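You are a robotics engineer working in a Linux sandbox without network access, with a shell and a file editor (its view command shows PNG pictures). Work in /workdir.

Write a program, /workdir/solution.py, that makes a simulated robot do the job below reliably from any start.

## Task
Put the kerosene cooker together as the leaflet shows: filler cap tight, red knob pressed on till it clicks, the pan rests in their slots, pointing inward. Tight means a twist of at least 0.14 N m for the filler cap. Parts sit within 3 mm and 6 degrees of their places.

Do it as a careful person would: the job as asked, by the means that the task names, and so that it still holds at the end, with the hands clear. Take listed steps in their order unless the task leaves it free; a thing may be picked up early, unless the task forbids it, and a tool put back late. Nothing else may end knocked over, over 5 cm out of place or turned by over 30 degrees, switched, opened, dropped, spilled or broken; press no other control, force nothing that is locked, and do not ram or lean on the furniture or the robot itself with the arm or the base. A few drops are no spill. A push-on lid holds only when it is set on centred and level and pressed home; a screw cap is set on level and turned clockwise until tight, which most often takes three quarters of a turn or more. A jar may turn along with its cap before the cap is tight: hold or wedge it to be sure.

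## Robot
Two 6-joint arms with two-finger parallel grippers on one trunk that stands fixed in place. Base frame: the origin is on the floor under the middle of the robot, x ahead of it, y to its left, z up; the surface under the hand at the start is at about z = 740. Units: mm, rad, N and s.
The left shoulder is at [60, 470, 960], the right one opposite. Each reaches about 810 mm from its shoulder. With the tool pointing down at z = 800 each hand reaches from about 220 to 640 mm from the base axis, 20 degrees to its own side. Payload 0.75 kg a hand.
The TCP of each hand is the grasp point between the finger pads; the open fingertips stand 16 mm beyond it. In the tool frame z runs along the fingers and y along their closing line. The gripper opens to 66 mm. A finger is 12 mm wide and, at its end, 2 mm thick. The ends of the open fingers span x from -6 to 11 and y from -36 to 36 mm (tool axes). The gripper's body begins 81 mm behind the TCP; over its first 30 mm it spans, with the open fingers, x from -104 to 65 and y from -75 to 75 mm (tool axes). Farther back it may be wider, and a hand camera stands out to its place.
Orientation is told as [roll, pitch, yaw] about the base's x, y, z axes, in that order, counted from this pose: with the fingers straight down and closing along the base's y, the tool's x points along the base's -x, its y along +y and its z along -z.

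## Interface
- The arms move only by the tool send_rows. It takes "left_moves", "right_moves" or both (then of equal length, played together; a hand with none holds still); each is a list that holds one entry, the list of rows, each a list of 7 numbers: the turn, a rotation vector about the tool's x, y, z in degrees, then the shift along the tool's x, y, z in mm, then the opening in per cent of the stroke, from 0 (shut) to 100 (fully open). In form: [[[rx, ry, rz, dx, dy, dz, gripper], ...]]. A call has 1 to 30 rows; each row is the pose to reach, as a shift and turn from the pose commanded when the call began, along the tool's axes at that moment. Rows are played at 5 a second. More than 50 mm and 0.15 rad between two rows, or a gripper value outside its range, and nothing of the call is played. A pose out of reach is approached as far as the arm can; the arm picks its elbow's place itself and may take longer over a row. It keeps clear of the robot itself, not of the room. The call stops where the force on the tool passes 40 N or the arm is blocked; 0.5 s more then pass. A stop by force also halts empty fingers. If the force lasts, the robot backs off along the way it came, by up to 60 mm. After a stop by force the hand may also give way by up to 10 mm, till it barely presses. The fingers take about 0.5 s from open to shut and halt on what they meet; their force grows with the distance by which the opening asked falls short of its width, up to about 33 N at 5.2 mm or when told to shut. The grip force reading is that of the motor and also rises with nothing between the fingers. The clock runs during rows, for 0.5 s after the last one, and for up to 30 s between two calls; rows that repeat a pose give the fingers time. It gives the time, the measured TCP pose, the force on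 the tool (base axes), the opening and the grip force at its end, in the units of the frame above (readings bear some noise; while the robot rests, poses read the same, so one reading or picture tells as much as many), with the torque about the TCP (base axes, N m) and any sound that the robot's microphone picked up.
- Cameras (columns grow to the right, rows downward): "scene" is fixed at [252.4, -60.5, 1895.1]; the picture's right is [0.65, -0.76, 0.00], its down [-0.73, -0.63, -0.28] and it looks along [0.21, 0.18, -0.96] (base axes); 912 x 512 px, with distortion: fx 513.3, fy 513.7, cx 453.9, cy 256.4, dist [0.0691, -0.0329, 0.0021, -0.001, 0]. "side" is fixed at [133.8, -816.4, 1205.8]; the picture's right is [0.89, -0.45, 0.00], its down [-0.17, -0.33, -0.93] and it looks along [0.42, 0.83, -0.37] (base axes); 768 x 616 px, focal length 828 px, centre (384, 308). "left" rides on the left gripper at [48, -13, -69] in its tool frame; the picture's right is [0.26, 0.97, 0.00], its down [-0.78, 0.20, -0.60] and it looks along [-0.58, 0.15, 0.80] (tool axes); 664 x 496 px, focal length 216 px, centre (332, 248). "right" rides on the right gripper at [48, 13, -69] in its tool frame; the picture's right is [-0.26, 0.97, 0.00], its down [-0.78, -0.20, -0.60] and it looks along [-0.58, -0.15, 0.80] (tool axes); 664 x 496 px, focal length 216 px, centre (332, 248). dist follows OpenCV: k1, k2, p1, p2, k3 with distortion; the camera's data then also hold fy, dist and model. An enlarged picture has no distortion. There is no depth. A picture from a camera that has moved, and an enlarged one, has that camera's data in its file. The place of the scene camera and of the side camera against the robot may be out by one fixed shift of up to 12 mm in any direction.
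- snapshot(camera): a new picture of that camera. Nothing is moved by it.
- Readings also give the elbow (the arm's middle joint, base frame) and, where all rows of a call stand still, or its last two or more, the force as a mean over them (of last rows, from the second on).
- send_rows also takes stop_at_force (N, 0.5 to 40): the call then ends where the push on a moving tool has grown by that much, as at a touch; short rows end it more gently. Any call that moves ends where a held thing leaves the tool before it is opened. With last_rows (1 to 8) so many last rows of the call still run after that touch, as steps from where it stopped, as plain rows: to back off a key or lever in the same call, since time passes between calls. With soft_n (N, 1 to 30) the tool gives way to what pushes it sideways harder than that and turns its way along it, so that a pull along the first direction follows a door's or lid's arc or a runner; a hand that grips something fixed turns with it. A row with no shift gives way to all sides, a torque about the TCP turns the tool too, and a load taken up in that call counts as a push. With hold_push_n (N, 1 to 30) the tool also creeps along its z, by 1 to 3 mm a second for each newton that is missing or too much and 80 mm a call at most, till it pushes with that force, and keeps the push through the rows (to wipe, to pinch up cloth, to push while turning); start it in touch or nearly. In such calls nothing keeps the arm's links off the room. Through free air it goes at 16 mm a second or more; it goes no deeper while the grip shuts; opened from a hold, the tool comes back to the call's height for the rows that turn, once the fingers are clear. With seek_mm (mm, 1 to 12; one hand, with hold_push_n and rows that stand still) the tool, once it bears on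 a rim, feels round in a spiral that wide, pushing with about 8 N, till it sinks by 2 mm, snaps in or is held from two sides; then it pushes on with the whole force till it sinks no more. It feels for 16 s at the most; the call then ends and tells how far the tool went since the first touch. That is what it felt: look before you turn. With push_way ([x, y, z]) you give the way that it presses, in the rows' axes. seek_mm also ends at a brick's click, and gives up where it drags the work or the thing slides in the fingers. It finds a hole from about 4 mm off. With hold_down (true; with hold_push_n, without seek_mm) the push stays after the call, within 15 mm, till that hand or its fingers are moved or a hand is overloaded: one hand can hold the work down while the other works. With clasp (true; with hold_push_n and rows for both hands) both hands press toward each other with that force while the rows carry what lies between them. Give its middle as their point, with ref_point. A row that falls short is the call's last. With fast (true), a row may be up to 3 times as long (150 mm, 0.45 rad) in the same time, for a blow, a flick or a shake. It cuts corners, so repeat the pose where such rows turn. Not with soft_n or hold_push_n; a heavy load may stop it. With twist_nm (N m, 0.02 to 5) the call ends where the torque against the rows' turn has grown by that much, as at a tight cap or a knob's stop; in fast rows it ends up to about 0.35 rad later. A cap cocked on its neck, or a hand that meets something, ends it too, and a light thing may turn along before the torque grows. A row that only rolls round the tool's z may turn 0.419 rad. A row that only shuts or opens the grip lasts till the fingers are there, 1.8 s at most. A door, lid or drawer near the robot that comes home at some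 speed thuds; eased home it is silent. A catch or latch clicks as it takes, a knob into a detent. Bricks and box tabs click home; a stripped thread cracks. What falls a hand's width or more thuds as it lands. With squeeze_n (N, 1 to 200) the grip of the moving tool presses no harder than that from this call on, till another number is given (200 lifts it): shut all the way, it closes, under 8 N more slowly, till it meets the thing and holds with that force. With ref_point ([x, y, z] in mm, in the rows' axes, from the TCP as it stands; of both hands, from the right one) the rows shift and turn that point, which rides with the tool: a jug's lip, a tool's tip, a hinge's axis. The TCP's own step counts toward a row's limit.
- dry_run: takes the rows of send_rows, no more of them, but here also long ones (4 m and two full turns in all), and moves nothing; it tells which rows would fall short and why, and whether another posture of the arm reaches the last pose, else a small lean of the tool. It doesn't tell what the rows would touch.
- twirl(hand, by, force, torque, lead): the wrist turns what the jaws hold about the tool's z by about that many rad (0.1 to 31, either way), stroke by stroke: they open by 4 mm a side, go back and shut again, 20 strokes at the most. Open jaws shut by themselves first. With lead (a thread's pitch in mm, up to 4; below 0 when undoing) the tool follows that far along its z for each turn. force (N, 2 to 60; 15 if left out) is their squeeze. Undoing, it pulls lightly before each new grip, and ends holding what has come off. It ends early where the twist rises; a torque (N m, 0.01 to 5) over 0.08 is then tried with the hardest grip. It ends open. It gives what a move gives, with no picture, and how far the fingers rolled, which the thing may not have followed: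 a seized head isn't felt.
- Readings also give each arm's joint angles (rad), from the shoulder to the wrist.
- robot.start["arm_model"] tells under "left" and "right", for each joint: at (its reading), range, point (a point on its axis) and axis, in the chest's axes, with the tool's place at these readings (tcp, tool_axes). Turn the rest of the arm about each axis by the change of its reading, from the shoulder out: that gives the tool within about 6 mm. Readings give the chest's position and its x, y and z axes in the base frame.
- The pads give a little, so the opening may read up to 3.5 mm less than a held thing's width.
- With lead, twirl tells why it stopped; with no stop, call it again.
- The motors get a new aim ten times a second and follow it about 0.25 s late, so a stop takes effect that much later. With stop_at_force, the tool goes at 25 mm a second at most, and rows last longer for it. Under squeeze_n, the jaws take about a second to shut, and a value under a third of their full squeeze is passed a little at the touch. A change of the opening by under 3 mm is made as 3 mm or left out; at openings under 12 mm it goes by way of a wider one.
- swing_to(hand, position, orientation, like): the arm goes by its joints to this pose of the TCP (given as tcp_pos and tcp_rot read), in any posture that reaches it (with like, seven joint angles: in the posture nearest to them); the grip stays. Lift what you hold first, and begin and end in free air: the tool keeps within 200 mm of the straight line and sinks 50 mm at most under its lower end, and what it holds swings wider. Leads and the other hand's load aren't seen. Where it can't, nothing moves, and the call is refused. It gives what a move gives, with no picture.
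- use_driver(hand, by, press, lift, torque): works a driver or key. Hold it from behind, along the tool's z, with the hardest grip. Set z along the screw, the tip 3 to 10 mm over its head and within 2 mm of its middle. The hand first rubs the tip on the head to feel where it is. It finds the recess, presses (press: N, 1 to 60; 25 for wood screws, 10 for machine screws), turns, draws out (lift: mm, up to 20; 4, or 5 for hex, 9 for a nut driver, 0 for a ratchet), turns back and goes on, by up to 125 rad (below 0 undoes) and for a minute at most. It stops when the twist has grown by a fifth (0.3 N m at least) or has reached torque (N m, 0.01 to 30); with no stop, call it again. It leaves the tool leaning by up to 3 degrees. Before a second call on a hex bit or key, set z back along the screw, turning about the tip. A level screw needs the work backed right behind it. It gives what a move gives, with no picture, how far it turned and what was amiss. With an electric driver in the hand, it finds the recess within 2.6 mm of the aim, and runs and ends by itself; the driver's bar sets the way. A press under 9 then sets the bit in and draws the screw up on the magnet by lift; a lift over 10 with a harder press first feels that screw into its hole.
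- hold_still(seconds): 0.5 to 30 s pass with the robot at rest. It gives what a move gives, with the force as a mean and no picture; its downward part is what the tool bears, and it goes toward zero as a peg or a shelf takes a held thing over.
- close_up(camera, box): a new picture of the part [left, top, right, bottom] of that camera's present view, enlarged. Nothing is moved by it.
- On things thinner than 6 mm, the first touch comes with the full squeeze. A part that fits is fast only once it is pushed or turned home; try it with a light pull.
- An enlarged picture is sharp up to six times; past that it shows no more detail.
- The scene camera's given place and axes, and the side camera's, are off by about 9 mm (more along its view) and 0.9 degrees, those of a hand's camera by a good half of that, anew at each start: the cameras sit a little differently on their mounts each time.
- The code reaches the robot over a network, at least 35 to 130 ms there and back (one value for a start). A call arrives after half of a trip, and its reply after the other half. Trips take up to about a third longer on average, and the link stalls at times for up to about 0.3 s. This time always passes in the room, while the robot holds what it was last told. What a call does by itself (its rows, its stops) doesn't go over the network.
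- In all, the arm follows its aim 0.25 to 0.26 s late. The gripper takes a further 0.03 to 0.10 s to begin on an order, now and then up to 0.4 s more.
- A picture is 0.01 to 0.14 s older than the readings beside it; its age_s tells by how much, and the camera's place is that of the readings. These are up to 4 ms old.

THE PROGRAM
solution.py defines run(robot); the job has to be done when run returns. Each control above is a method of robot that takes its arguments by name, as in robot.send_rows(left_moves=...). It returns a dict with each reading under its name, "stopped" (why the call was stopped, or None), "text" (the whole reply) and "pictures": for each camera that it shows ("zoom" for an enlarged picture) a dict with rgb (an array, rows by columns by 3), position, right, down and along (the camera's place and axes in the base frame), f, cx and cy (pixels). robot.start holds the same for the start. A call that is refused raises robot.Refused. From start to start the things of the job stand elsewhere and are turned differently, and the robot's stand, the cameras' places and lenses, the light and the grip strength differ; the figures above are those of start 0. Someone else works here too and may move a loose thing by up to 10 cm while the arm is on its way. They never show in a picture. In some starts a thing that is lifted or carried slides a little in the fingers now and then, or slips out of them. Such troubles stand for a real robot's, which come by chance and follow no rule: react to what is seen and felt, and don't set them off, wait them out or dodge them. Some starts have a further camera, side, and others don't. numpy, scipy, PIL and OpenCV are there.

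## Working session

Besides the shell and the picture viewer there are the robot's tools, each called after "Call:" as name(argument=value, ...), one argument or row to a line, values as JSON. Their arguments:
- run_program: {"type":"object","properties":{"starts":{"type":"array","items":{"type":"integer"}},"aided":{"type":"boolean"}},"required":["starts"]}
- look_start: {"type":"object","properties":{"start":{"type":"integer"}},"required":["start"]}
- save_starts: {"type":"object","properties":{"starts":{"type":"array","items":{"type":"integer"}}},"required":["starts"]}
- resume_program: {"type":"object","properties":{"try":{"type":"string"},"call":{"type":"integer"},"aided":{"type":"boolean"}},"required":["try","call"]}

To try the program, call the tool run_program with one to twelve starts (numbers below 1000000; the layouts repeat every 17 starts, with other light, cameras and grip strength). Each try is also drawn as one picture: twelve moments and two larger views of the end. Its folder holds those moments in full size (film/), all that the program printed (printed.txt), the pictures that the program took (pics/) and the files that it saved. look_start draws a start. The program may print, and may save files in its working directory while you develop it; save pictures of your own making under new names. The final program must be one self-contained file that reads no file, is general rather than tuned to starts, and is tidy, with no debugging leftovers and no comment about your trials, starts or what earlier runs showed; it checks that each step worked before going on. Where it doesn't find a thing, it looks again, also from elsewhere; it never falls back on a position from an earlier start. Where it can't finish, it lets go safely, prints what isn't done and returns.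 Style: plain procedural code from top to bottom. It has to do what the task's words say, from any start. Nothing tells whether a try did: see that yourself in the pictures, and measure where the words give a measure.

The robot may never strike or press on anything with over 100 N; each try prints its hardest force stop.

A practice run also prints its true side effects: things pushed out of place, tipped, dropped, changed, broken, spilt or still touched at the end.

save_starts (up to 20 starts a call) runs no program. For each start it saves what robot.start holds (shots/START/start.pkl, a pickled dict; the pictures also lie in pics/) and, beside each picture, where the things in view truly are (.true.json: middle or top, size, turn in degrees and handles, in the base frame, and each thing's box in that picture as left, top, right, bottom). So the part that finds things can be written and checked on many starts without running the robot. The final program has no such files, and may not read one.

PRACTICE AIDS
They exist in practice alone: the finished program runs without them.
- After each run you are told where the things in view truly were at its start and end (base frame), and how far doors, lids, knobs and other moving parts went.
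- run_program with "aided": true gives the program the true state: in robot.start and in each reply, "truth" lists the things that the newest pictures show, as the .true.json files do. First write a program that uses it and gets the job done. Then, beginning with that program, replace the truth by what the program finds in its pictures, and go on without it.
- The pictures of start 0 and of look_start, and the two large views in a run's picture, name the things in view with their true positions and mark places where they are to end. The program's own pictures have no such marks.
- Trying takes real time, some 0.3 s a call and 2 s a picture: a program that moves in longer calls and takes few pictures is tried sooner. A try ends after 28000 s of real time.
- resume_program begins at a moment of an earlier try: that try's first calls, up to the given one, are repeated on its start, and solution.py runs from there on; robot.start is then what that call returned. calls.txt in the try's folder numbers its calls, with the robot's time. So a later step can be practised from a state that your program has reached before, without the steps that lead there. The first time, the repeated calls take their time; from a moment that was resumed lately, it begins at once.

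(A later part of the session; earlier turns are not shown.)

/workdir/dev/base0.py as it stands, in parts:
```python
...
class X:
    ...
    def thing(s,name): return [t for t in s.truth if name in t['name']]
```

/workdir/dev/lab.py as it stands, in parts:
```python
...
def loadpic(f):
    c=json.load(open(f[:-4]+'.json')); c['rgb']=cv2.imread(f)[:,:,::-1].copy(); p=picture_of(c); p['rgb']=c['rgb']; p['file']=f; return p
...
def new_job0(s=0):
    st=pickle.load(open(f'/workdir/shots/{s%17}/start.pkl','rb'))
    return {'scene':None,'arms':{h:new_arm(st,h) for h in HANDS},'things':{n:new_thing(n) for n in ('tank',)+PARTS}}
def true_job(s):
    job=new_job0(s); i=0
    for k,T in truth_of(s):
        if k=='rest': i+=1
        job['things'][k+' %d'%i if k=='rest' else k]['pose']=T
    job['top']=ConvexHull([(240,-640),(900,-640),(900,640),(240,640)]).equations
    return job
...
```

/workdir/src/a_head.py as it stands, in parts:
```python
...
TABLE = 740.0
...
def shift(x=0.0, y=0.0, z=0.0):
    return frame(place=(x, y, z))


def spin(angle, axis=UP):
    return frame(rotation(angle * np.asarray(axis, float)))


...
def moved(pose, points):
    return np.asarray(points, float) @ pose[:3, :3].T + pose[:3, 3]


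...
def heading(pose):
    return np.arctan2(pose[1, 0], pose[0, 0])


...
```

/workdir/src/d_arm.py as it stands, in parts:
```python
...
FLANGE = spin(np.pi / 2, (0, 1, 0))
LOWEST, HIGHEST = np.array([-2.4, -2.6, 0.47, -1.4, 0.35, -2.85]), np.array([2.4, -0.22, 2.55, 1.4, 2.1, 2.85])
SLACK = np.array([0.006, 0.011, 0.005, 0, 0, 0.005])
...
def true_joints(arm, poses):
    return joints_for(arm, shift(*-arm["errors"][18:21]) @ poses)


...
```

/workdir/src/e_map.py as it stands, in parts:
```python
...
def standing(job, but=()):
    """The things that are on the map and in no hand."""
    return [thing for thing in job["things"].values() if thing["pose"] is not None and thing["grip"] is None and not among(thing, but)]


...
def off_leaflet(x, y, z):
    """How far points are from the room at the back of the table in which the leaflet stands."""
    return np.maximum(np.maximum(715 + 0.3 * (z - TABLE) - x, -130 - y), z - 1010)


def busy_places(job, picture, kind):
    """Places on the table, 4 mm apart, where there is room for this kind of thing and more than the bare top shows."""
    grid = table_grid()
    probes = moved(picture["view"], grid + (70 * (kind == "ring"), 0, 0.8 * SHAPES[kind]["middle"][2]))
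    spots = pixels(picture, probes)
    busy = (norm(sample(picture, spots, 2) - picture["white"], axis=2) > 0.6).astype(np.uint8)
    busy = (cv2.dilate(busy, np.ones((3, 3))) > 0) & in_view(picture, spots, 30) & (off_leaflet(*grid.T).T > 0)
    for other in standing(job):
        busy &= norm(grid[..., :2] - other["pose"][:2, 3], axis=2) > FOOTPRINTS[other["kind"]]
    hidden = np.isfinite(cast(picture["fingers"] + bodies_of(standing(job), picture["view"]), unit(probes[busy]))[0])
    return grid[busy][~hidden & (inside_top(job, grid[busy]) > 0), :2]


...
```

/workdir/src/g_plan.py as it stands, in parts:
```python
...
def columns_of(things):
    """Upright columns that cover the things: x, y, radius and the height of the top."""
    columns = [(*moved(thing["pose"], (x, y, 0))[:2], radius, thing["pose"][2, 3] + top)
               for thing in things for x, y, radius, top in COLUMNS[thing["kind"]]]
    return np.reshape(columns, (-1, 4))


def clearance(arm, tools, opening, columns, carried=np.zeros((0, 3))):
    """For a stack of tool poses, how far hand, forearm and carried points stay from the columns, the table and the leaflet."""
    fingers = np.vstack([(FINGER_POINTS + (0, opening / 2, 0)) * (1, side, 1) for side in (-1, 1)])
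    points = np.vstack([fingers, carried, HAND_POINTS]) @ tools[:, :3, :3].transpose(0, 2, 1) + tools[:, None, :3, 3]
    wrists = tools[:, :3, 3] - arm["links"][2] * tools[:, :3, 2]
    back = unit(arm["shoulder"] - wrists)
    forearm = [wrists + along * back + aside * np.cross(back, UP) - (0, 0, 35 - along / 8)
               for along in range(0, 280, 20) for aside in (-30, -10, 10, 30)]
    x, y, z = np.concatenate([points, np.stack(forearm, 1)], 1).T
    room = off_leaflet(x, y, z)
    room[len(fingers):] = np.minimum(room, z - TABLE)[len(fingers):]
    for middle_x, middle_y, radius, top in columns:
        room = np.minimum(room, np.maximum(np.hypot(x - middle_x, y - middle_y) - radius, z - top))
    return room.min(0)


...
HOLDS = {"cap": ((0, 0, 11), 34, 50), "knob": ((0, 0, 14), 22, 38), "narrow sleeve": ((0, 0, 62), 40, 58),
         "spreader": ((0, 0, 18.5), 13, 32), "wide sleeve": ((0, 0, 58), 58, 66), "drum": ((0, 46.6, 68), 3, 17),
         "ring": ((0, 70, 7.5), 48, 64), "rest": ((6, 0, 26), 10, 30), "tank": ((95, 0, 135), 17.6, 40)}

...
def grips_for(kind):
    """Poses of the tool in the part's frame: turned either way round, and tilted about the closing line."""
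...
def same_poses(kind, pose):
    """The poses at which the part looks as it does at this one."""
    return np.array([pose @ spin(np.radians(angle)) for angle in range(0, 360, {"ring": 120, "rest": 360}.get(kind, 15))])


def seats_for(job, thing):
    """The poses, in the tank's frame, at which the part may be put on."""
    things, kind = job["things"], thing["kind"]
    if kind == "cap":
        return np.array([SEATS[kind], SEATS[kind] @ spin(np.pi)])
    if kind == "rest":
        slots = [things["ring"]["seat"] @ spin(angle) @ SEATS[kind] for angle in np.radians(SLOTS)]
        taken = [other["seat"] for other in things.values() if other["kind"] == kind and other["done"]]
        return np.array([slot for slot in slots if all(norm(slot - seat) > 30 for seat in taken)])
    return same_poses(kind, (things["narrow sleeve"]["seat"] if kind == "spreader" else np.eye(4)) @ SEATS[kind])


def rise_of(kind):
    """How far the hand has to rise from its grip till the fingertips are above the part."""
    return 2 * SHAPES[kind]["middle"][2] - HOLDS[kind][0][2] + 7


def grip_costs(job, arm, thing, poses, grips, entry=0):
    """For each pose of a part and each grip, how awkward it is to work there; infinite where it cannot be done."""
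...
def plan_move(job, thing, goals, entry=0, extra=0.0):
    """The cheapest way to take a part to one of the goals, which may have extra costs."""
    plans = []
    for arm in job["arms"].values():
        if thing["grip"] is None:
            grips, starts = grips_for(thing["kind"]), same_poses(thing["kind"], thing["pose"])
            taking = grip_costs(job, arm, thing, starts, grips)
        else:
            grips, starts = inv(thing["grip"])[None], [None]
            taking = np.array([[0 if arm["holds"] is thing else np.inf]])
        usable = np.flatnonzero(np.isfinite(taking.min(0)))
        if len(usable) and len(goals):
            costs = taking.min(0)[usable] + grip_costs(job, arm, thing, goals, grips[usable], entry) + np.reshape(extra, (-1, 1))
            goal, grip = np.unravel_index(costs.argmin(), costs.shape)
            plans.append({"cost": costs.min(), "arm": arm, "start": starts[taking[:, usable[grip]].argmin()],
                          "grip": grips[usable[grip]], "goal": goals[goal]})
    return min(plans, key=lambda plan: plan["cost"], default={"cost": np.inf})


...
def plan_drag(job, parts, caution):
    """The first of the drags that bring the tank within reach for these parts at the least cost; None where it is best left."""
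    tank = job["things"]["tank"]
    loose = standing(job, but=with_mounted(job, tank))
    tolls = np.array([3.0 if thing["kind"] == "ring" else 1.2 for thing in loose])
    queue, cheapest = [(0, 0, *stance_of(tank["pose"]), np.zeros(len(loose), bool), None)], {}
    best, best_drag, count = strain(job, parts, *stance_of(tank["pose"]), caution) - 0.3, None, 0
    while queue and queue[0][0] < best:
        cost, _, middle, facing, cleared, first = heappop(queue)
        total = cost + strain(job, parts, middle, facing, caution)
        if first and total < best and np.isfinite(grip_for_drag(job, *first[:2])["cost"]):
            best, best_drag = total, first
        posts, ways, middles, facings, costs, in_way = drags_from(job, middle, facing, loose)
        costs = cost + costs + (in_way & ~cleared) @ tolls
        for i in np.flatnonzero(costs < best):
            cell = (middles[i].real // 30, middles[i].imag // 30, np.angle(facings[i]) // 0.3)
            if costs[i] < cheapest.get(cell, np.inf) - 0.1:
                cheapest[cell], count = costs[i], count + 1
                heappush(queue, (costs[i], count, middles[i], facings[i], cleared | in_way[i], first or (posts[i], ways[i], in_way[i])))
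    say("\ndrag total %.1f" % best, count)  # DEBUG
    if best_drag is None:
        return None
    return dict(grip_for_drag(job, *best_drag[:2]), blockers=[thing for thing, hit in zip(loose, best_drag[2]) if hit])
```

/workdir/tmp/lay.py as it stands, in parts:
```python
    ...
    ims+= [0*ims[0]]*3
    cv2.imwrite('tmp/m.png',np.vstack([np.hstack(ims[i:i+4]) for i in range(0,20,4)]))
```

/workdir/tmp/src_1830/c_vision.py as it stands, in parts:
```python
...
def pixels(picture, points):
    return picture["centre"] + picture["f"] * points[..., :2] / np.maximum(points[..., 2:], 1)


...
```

```bash
cd /workdir && cat > tmp/why.py <<'EOF'
exec(open('/workdir/dev/lab.py').read())
def why(job,th,poses=None,entry=0):
    kind=th['kind']; grips=grips_for(kind); poses=same_poses(kind,th['pose']) if poses is None else poses
    for arm in job['arms'].values():
        tools=(poses[:,None]@grips).reshape(-1,4,4)
        j=np.stack([true_joints(arm,shift(z=h)@tools) for h in (0,max(rise_of(kind),entry)+12)]); spare=np.minimum(j-LOWEST,HIGHEST-j).min(0)-(0.1,0.05,0.05,0.1,0.1,0.15)
        room=clearance(arm,tools,HOLDS[kind][2],columns_of(standing(job,but=[th]))); room0=clearance(arm,tools,HOLDS[kind][2],np.zeros((0,4)))
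        print(' ',arm['hand'],'D %d'%norm(poses[0][:2,3]-arm['shoulder'][:2]))
        for i in np.argsort(-np.minimum(spare.min(1),(room-2)/100))[:3]: print('     tilt %d'%np.degrees(np.arccos(min(1,-tools[i,2,2]))),'spare',spare[i],'room %.0f %.0f'%(room[i],room0[i]))
if __name__=='__main__':
  for s,name in ((0,'spreader'),(6,'narrow sleeve'),(7,'narrow sleeve'),(14,'knob'),(11,'rest 2'),(13,'rest 1')):
    job=true_job(s); th=job['things'][name]; print(s,name,th['pose'][:2,3],np.degrees(heading(th['pose']))); why(job,th)
EOF
python3 tmp/why.py; grep -h -i leaflet -A12 shots/0/pics/*side.true.json | tr -d ' \n' | cut -c1-600; echo; python3 - <<'EOF'
import json,glob
for s in range(17):
    for f in glob.glob(f'/workdir/shots/{s}/pics/*.true.json'):
        t=json.load(open(f)); t=t if isinstance(t,list) else t['things']
        L=[(x['centre'],x.get('size'),x['yaw']) for x in t if 'leaf' in x['name']]
        if L: print(s,L); break
EOF
```

```text
0 spreader [ 727. -225.] -46.99999999999999
  left D 963
     tilt 15 spare [ 1.45 -0.27 -0.52  1.09  0.59  0.39] room 18 19
     tilt 15 spare [ 1.54 -0.27 -0.52  1.06  0.25  0.56] room 10 10
     tilt 24 spare [ 1.57 -0.28 -0.52  0.95  0.18  0.56] room 2 2
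  right D 710
     tilt 48 spare [ 1.84 -0.04  0.16  0.46  0.04  0.63] room 2 14
     tilt 40 spare [ 1.92 -0.04  0.07  1.1   0.07  2.41] room 21 39
     tilt 48 spare [ 2.06 -0.05  0.15  0.45  0.05  0.65] room 14 14
6 narrow sleeve [ 709. -133.] 76.0
  left D 886
     tilt 39 spare [ 1.64 -0.26 -0.52  0.84  0.58  1.94] room -16 -16
     tilt 23 spare [ 1.5  -0.24 -0.52  1.09 -0.    2.15] room -11 -11
     tilt 15 spare [ 1.52 -0.22 -0.52  1.16  0.11  2.16] room -15 -15
  right D 731
     tilt 48 spare [ 1.77  0.    0.1   0.85 -0.01  0.09] room 2 26
     tilt 48 spare [ 1.77 -0.01  0.06  0.87  0.01  2.14] room 5 26
     tilt 48 spare [ 1.91 -0.03  0.02  0.7   0.1   0.32] room 18 18
7 narrow sleeve [ 759. -264.] -142.0
  left D 1013
     tilt 32 spare [ 1.58 -0.25 -0.52  0.83  0.68  0.58] room -35 -35
     tilt 0 spare [ 1.49 -0.22 -0.52  1.3   0.35  0.18] room 15 15
     tilt 8 spare [ 1.48 -0.22 -0.52  1.22  0.23  0.17] room 35 35
  right D 728
     tilt 48 spare [ 1.97  0.01  0.11  0.96 -0.03  2.26] room 62 65
     tilt 48 spare [ 2.11 -0.04  0.01  0.65  0.15  0.4 ] room 33 57
     tilt 48 spare [ 2.04  0.02  0.12  1.02 -0.05  2.35] room 45 68
14 knob [ 672. -135.] -112.0
  left D 860
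     tilt 32 spare [ 1.58 -0.31 -0.52  1.03  0.59  0.07] room -1 11
     tilt 0 spare [ 1.52 -0.26 -0.52  1.3   0.39 -0.31] room -1 -1
     tilt 8 spare [ 1.52 -0.27 -0.52  1.28  0.26 -0.32] room -8 -8
  right D 697
     tilt 40 spare [1.84 0.01 0.19 1.01 0.01 2.28] room 29 29
     tilt 48 spare [ 1.92 -0.01  0.25  0.35  0.04  0.77] room 9 9
     tilt 40 spare [ 1.78  0.01  0.21  1.11 -0.01  2.44] room 33 33
11 rest 2 [617. -16.] 50.00000000000001
  left D 739
     tilt 48 spare [ 1.38 -0.34 -0.52  0.48  0.29  0.93] room -9 32
     tilt 40 spare [ 1.41 -0.31 -0.52  0.61  0.31  0.96] room -7 46
     tilt 31 spare [ 1.44 -0.29 -0.52  0.75  0.33  0.98] room -9 60
  right D 718
     tilt 48 spare [ 1.67 -0.03  0.15  0.78 -0.09  0.17] room -8 21
     tilt 48 spare [ 1.67 -0.04  0.12  0.8  -0.07  2.07] room -9 32
     tilt 39 spare [ 1.66 -0.11 -0.08  1.04  0.17 -0.07] room -9 43
13 rest 1 [634. 147.] 88.0
  left D 658
     tilt 48 spare [ 2.03 -0.27 -0.34  0.44  0.71  1.1 ] room 1 21
     tilt 48 spare [ 2.03 -0.28 -0.36  0.45  0.71  1.16] room 22 22
     tilt 48 spare [ 1.61 -0.34 -0.52  0.59 -0.02  0.6 ] room 27 27
  right D 842
     tilt 48 spare [ 1.61 -0.34 -0.52  0.58  0.55  1.61] room 27 27
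     tilt 40 spare [ 1.59 -0.31 -0.52  0.74  0.63  1.72] room 30 30
     tilt 31 spare [ 1.57 -0.29 -0.52  0.87  0.73  1.81] room 32 32
```

```bash
cd /workdir && python3 - <<'EOF'
exec(open('/workdir/dev/lab.py').read())
st=pickle.load(open('shots/0/start.pkl','rb')); m=st['arm_model']['right']
for k,v in m.items(): print(k,np.array(v))
job=new_job0(0); a=job['arms']['right']; print(a['joints'],st['right_joint angles'],a['links'])
for f in sorted(glob.glob('runs/0*/printed.txt'))[:0]: pass
EOF
grep -l -i leaflet runs/*/*.txt start0/pics/*.json shots/0/pics/* 2>/dev/null | head; python3 - <<'EOF'
import pickle,glob
seen={}
for f in glob.glob('/workdir/runs/*/log.pkl'):
    try: log=pickle.load(open(f,'rb'))
    except Exception: continue
    for e in log:
        for t in (e.get('reply') or {}).get('truth') or []:
            if 'leaf' in t['name']: seen[f.split('/')[3].split('_')[1]]=t
for k,v in seen.items(): print(k,v)
EOF
```

```text
at [1.08 0.44 0.   0.96 0.   1.76 1.07]
range [[-3.05  3.05]
 [-1.82  1.22]
 [ 0.    0.  ]
 [ 0.03  3.11]
 [-3.05  3.05]
 [-1.83  2.2 ]
 [-3.05  3.05]]
point [[  60.  -470.   -48.1]
 [  60.  -470.     0. ]
 [  60.  -470.     0. ]
 [ 146.2 -309.3  245.5]
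 [ 239.4 -135.4  278.4]
 [ 286.1  -48.5  294.8]
 [ 284.8  -50.6  190.1]]
axis [[ 0.    0.    1.  ]
 [-0.88  0.47  0.  ]
 [ 0.    0.    0.  ]
 [-0.88  0.47  0.  ]
 [ 0.47  0.87  0.16]
 [-0.88  0.47  0.  ]
 [-0.01 -0.02 -1.  ]]
slides [False False False False False False False]
tcp [283.7 -52.5  95.1]
tool_axes [[-1.   -0.01  0.01]
 [-0.01  1.   -0.02]
 [-0.01 -0.02 -1.  ]]
[ 1.08 -0.93  0.77  0.    1.76  1.07] [1.079, 0.443, 0.0, 0.963, 0.002, 1.759, 1.07] [305.82 300.03 199.75]
start10 {'name': 'cooker leaflet', 'centre': [834.0, 160.0, 873.0], 'size': [420.0, 193.0, 265.0], 'yaw': -92.0, 'tilt': 0, 'foot_top_z': [740.0, 1005.0]}
start15 {'name': 'cooker leaflet', 'centre': [777.0, 196.0, 873.0], 'size': [420.0, 193.0, 265.0], 'yaw': -90.0, 'tilt': 0, 'foot_top_z': [740.0, 1005.0]}
start0 {'name': 'cooker leaflet', 'centre': [829.0, 343.0, 873.0], 'size': [420.0, 193.0, 265.0], 'yaw': -86.0, 'tilt': 0, 'foot_top_z': [740.0, 1005.0]}
```

```bash
cd /workdir && python3 - <<'EOF'
exec(open('/workdir/dev/lab.py').read())
ims=[]
for s in (0,6,7,11,13,14):
    p=loadpic(glob.glob(f'shots/{s}/pics/*scene.png')[0]); im=p['rgb'][:,:,::-1].copy(); V=inv(p['pose'])
    for a,b in (((715,-130,740),(715,650,740)),((715,-130,740),(1000,-130,740))):
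        u=pixels(p,moved(V,[a,b])).astype(int); cv2.line(im,tuple(u[0]),tuple(u[1]),(0,0,255),1)
    im=cv2.resize(im[0:440,150:750],None,fx=1.1,fy=1.1); cv2.putText(im,str(s),(5,25),0,.9,(0,0,255),2); ims.append(im)
cv2.imwrite('tmp/m.png',np.vstack([np.hstack(ims[:3]),np.hstack(ims[3:])]))
EOF
```

```text
(no output)
```

View /workdir/tmp/m.png

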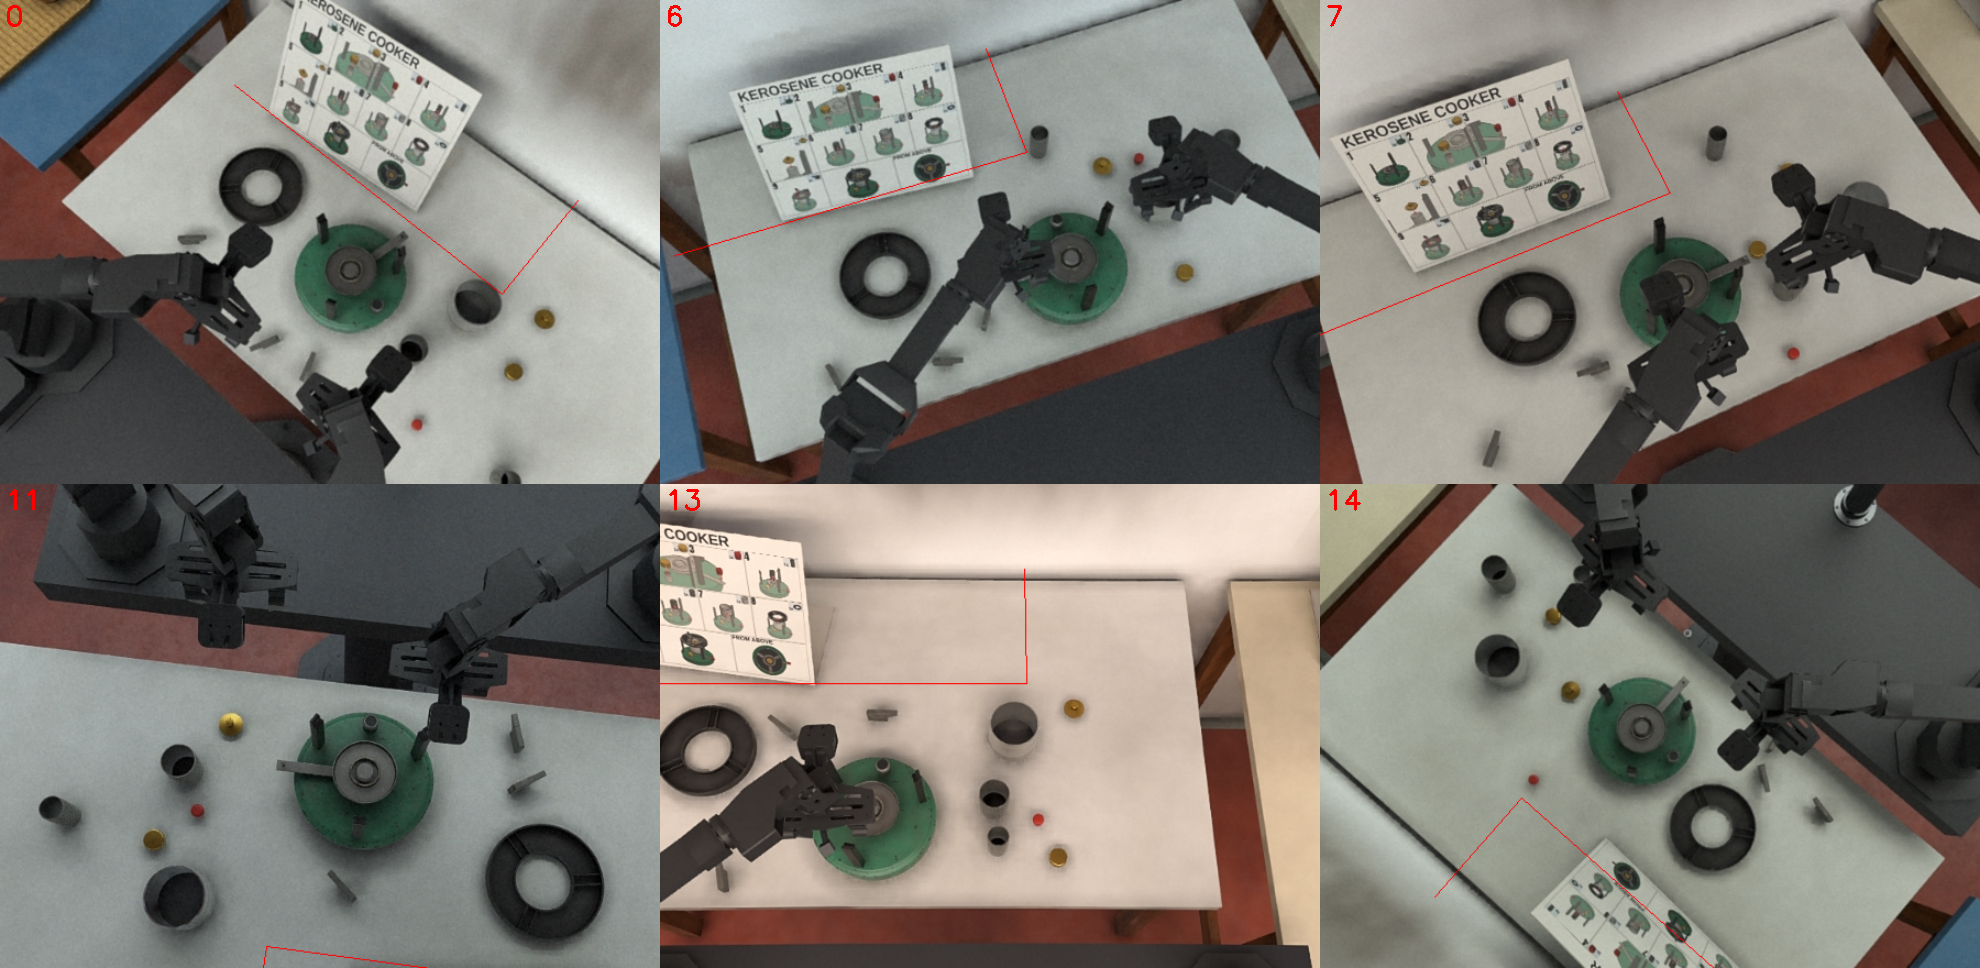

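```bash
cd /workdir && python3 - <<'EOF'
exec(open('/workdir/dev/lab.py').read())
ims=[]
for s,cam in ((11,'scene'),(14,'scene'),(0,'side'),(2,'side')):
    f=glob.glob(f'shots/{s}/pics/*{cam}.png')
    if not f: f=glob.glob('shots/*/pics/*side.png')[3:]
    p=loadpic(f[0]); im=(255*(p['rgb'][:,:,::-1]/255.)**.6).astype(np.uint8).copy(); V=inv(p['pose']); k=1.1 if cam=='scene' else 1
    for x,z,c in ((160,830,(0,0,255)),(160,740,(0,255,0)),(200,830,(255,0,0))):
        u=pixels(p,moved(V,np.linspace((x,-600,z),(x,600,z),25))).astype(int)
        for q in u: cv2.circle(im,tuple(q),2,c,-1)
    ims.append(cv2.resize(im,(912,560)))
cv2.imwrite('tmp/m.png',np.vstack([np.hstack(ims[:2]),np.hstack(ims[2:])]))
EOF
```

```text
(no output)
```

View /workdir/tmp/m.png

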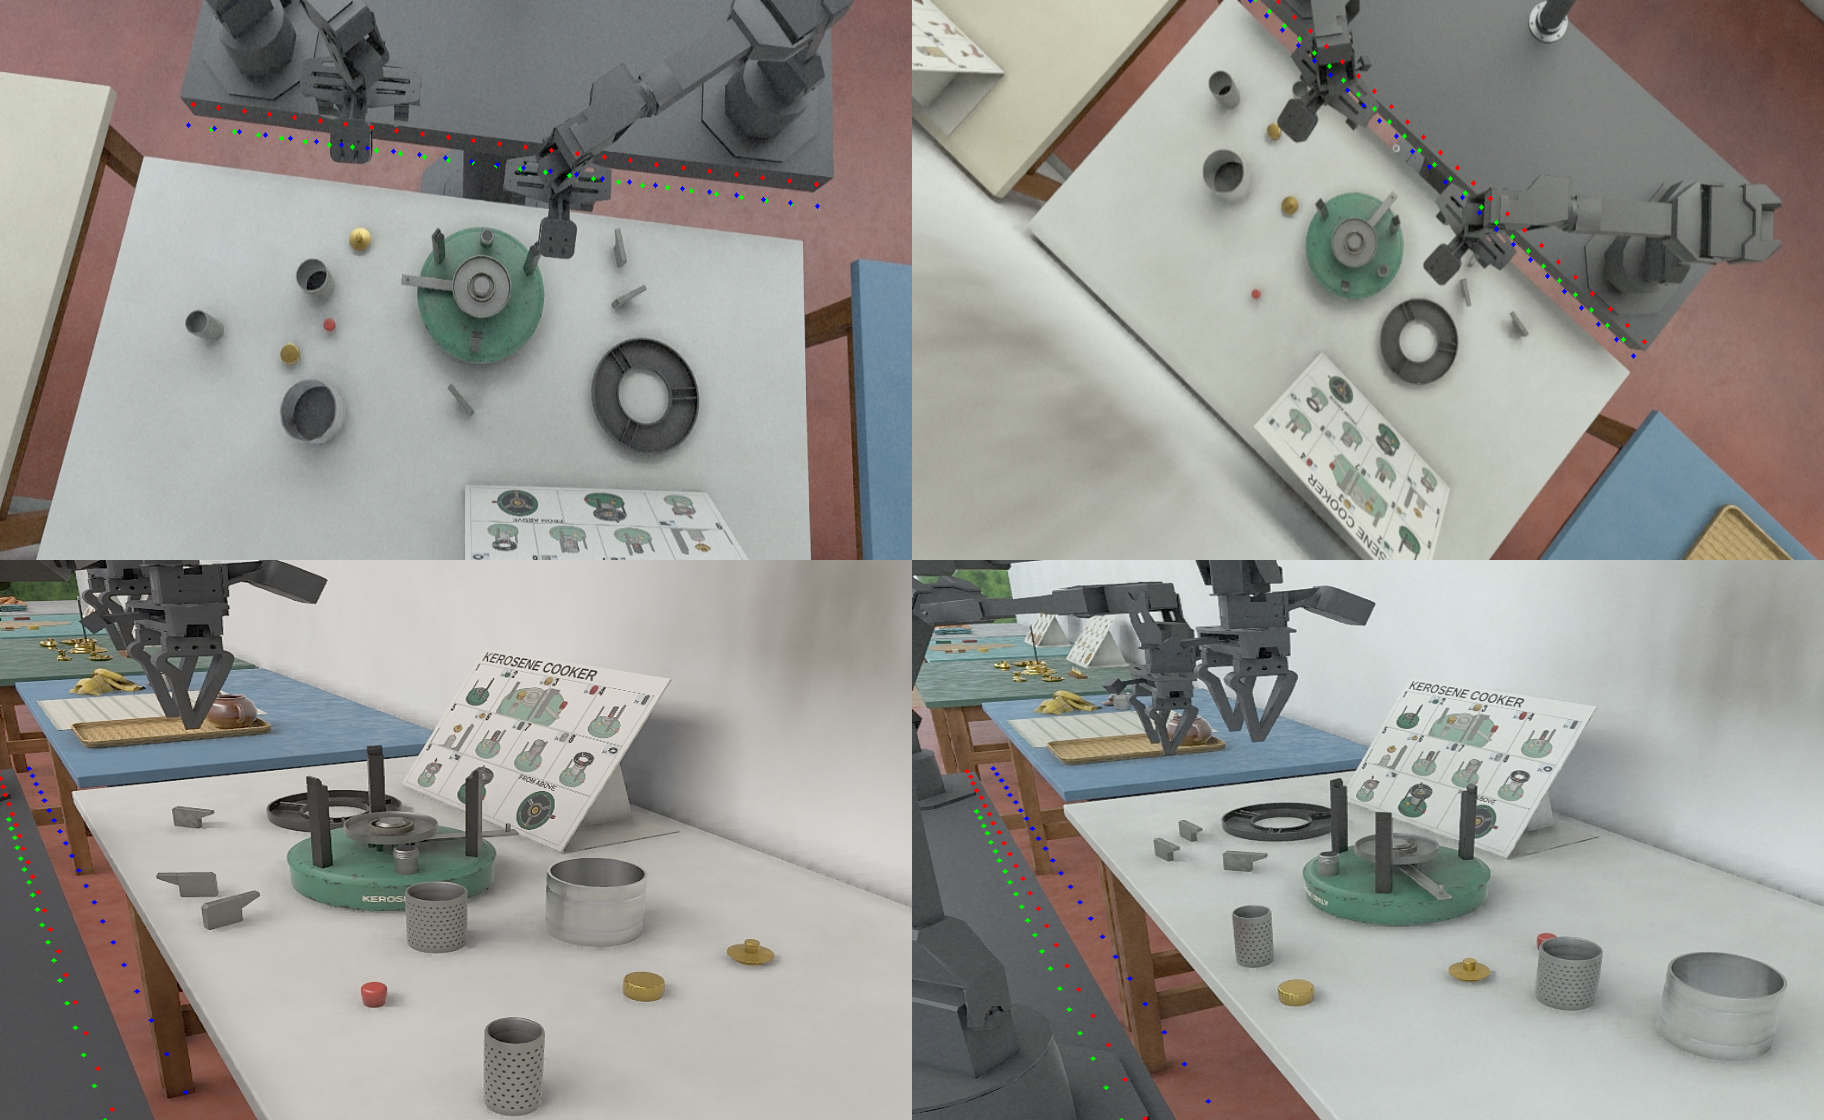

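```bash
cd /workdir && python3 - <<'EOF'
s=open('src/d_arm.py').read()
s=s.replace("np.array([-2.4, -2.6, 0.47, -1.4, 0.35, -2.85]), np.array([2.4, -0.22, 2.55, 1.4, 2.1, 2.85])","np.array([-2.4, -2.6, 0.47, -1.4, 0.27, -2.85]), np.array([2.4, -0.17, 2.55, 1.4, 2.1, 2.85])")
open('src/d_arm.py','w').write(s)
s=open('src/e_map.py').read()
s=s.replace("np.maximum(np.maximum(715 + 0.3 * (z - TABLE) - x, -130 - y), z - 1010)","np.maximum(np.maximum(685 + 0.4 * (z - TABLE) - x, -80 - y), z - 1010)")
s=s.replace("(off_leaflet(*grid.T).T > 0)","(off_leaflet(*grid.T).T > -25)")
open('src/e_map.py','w').write(s)
s=open('src/g_plan.py').read()
s=s.replace("    room = off_leaflet(x, y, z)\n","    room = np.minimum(off_leaflet(x, y, z), np.maximum(x - 185, z - 845))\n")
s=s.replace("stay from the columns, the table and the leaflet.","stay from columns, table, leaflet and stand.")
s=s.replace('''def seats_for(''','''def starts_for(thing):
    """The poses in which a part may be taken, with their costs; a rest turns between the fingers when they close on it askew."""
    if thing["kind"] != "rest" or thing["seat"] is not None:
        return same_poses(thing["kind"], thing["pose"]), 0.0
    middle, skews = shift(*HOLDS["rest"][0]), np.radians([0, -15, 15, -30, 30, -42, 42])
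    return np.array([thing["pose"] @ middle @ spin(skew) @ inv(middle) for skew in skews]), 4 * abs(skews)[:, None]


def seats_for(''')
s=s.replace('''            grips, starts = grips_for(thing["kind"]), same_poses(thing["kind"], thing["pose"])
            taking = grip_costs(job, arm, thing, starts, grips)
''','''            grips, (starts, skewed) = grips_for(thing["kind"]), starts_for(thing)
            taking = grip_costs(job, arm, thing, starts, grips) + skewed
''')
s=s.replace('"rest": ((6, 0, 26), 10, 30)','"rest": ((6, 0, 26), 10, 40)')
s=s.replace("caution) - 0.3, None, 0","caution) - 0.6, None, 0")
open('src/g_plan.py','w').write(s)
EOF
export OMP_NUM_THREADS=1 OPENBLAS_NUM_THREADS=1; (python3 tmp/simplan.py 0 1 2 3 4 5 6 7 > tmp/p1.txt 2>&1 &  python3 tmp/simplan.py 8 9 10 11 12 13 14 15 16 > tmp/p2.txt 2>&1; wait); cat tmp/p1.txt tmp/p2.txt
```

```text
0 extra 8 38s tank [529. 137.] -13 | aside wide sleeve | aside rest 2 | DRAG l 99 t0-> [463.  77.] 2 | aside knob | DRAG r 190 t15-> [427. -76.] 38 | DRAG r 100 t0-> [ 373. -157.] 30 | cap r0 3.3 | knob r8 2.7 | narr r0 0.7 | spre r40 6.0 | wide r0 0.8 | drum r32 5.2 | aside rest 3 | DRAG l 249 t23-> [368.  77.] 1 | ring l0 1.3 | rest l0 1.3 | rest l0 1.9 | rest l16 2.7
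1 extra 4 3s tank [434. -10.] 180 | DRAG r 40 t0-> [441. -48.] -176 | DRAG r 100 t0-> [367. -68.] -153 | cap r0 2.7 | knob r0 1.6 | narr r0 0.6 | spre r0 1.4 | wide r32 3.4 | drum r24 3.5 | DRAG r 100 t8-> [376. -17.] 176 | DRAG l 70 t0-> [362.  33.] 159 | ring l0 1.3 | rest l0 3.8 | rest l0 1.5 | rest l24 4.6
2 extra 5 7s tank [591. -66.] -99 | DRAG r 100 t15-> [ 515. -126.] -107 | cap r0 2.1 | knob r16 2.8 | narr r8 1.9 | spre r16 3.1 | wide r16 2.5 | drum r16 3.0 | DRAG r 130 t0-> [ 406. -190.] -116 | DRAG r 70 t8-> [ 388. -124.] -110 | aside rest 1 | DRAG l 159 t15-> [363.  34.] -110 | ring l0 1.3 | rest l0 1.3 | rest l0 3.0 | rest l24 3.6
3 extra 4 5s tank [482. -44.] -79 | DRAG r 40 t0-> [463. -77.] -82 | ferry cap r16 | cap r0 2.0 | knob r32 4.0 | narr r8 1.6 | spre r8 2.6 | wide r16 2.3 | drum r0 2.5 | aside rest 1 | DRAG l 160 t15-> [366.  50.] -82 | ring l0 1.5 | rest l0 1.4 | rest l0 1.8 | rest l24 3.5
4 extra 3 3s tank [472.  82.] -89 | aside wide sleeve | DRAG r 130 t15-> [435. -40.] -80 | cap r0 3.0 | knob r0 1.4 | narr r16 1.7 | spre r16 2.8 | wide r16 2.3 | drum r0 2.9 | DRAG l 130 t0-> [408.  74.] -99 | ring l0 1.3 | rest l0 2.3 | rest l24 4.1 | rest l0 1.9
5 extra 4 2s tank [545.  37.] -85 | DRAG r 69 t23-> [515. -26.] -85 | DRAG r 69 t8-> [475. -80.] -91 | cap r0 3.2 | knob r0 1.4 | narr r8 1.7 | spre r16 2.7 | wide r16 2.7 | drum r24 3.5 | aside rest 2 | DRAG l 190 t15-> [383.  86.] -91 | ring l0 1.3 | rest l8 2.1 | rest l0 1.8 | rest l8 3.2
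6 extra 5 6s tank [420. -96.] 88 | DRAG r 70 t0-> [ 364. -120.] 99 | cap r0 2.1 | knob r8 2.4 | narr r48 5.6 | spre r16 3.3 | wide r0 0.9 | drum r0 1.6 | DRAG r 39 t0-> [ 385. -114.] 111 | aside rest 1 | aside rest 2 | DRAG l 189 t15-> [369.  71.] 123 | ring l0 1.4 | rest l0 1.4 | rest l0 1.7 | rest l8 3.1
7 extra 4 4s tank [486. -53.] -89 | DRAG r 40 t0-> [466. -87.] -89 | cap r0 2.8 | knob r0 1.3 | narr r48 5.3 | spre r16 2.8 | wide r16 2.2 | drum r0 2.3 | aside rest 1 | aside rest 2 | DRAG l 190 t15-> [368.  75.] -89 | ring l0 1.4 | rest l0 1.5 | rest l0 1.5 | rest l8 4.3
8 extra 4 5s tank [ 479. -121.] -179 | DRAG r 100 t0-> [ 405. -137.] -156 | cap r0 2.0 | knob r0 1.1 | narr r0 0.6 | spre r0 1.4 | wide r32 3.6 | drum r0 1.6 | aside rest 1 | DRAG r 129 t0-> [375. -58.] 169 | DRAG l 130 t0-> [363.  43.] 141 | ring l0 1.4 | rest l0 1.4 | rest l0 3.7 | rest l16 6.7
9 extra 8 14s tank [512.  18.] 180 | aside drum | DRAG r 160 t32-> [ 549. -134.] -168 | DRAG r 100 t0-> [ 505. -177.] -141 | cap r0 2.5 | knob r0 1.2 | narr r0 0.9 | spre r0 2.3 | wide r8 1.7 | drum r0 1.7 | aside rest 2 | DRAG r 130 t0-> [ 455. -109.] -175 | DRAG l 130 t23-> [416. -15.] 156 | DRAG l 70 t0-> [374.  41.] 156 | ring l0 1.3 | rest l0 1.7 | rest r40 7.9 | ferry rest 3 l0 | rest l24 3.2
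10 extra 4 2s tank [535. -53.] 6 | DRAG r 159 t8-> [437.  -4.] -34 | DRAG l 70 t8-> [368.   1.] -34 | cap r0 2.2 | knob r0 2.4 | narr r8 1.8 | spre r8 2.5 | wide r24 3.1 | drum r0 2.4 | aside rest 2 | DRAG l 100 t0-> [404.  91.] -26 | ring l0 1.4 | rest l0 1.7 | rest l0 2.5 | rest l16 2.9
11 extra 2 1s tank [437.  -2.] -89 | DRAG r 40 t0-> [412. -30.] -93 | cap r0 2.1 | knob r0 1.3 | narr r8 1.3 | spre r8 2.7 | wide r16 2.1 | drum r24 3.5 | DRAG l 99 t0-> [388.  64.] -101 | ring l0 1.2 | rest l0 1.9 | rest r48 6.4 | rest l24 3.7
12 extra 5 5s tank [479.  26.] -99 | DRAG r 70 t8-> [481. -25.] -82 | DRAG r 70 t0-> [468. -92.] -76 | cap r0 2.3 | knob r16 2.8 | narr r8 1.3 | spre r8 2.5 | wide r16 2.3 | drum r0 2.3 | aside rest 2 | DRAG l 40 t23-> [448. -59.] -80 | DRAG l 130 t8-> [365.  41.] -80 | ring l0 1.3 | rest l0 1.9 | rest r40 6.7 | rest l0 1.4
13 extra 9 13s tank [417. 149.] 79 | DRAG l 70 t0-> [368. 185.] 67 | DRAG l 70 t8-> [362. 117.] 61 | aside cap | aside knob | aside narrow sleeve | aside wide sleeve | DRAG r 280 t15-> [ 368. -163.] 61 | cap r0 2.2 | knob r8 2.3 | narr r0 0.5 | spre r24 3.9 | wide r0 1.0 | drum r24 3.6 | DRAG r 130 t0-> [370. -79.] 27 | DRAG l 159 t0-> [371.  67.] 4 | ring l0 1.2 | rest l32 6.8 | rest l0 2.2 | rest l16 2.9
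14 extra 5 5s tank [436. -26.] -180 | aside spreader | DRAG r 160 t0-> [ 400. -178.] 168 | cap r0 2.6 | knob r48 5.7 | narr r0 1.1 | spre r0 1.5 | wide r0 0.8 | drum r0 1.6 | DRAG r 40 t0-> [ 396. -150.] 158 | DRAG l 129 t23-> [371. -36.] 139 | DRAG l 70 t0-> [362.  31.] 133 | ring l0 1.3 | rest l0 1.9 | rest l0 2.6 | rest l24 3.6
15 extra 3 4s tank [422. -18.] -88 | cap r0 2.0 | knob r16 2.5 | narr r16 1.7 | spre r16 3.0 | wide r32 3.7 | drum r0 3.1 | aside rest 1 | aside rest 2 | DRAG l 100 t0-> [370.  67.] -88 | ring l0 1.3 | rest l0 1.5 | rest l0 1.4 | rest l8 3.8
16 extra 6 6s tank [565. -36.] 7 | aside cap | aside wide sleeve | DRAG r 219 t15-> [ 366. -120.] -6 | cap r0 2.1 | knob r0 1.6 | narr r16 1.7 | spre r0 1.6 | wide r0 1.0 | drum r0 1.6 | aside rest 1 | aside rest 3 | DRAG l 160 t15-> [384.  39.] -6 | ring l0 1.5 | rest l0 1.4 | rest l16 3.8 | rest l16 5.0
```

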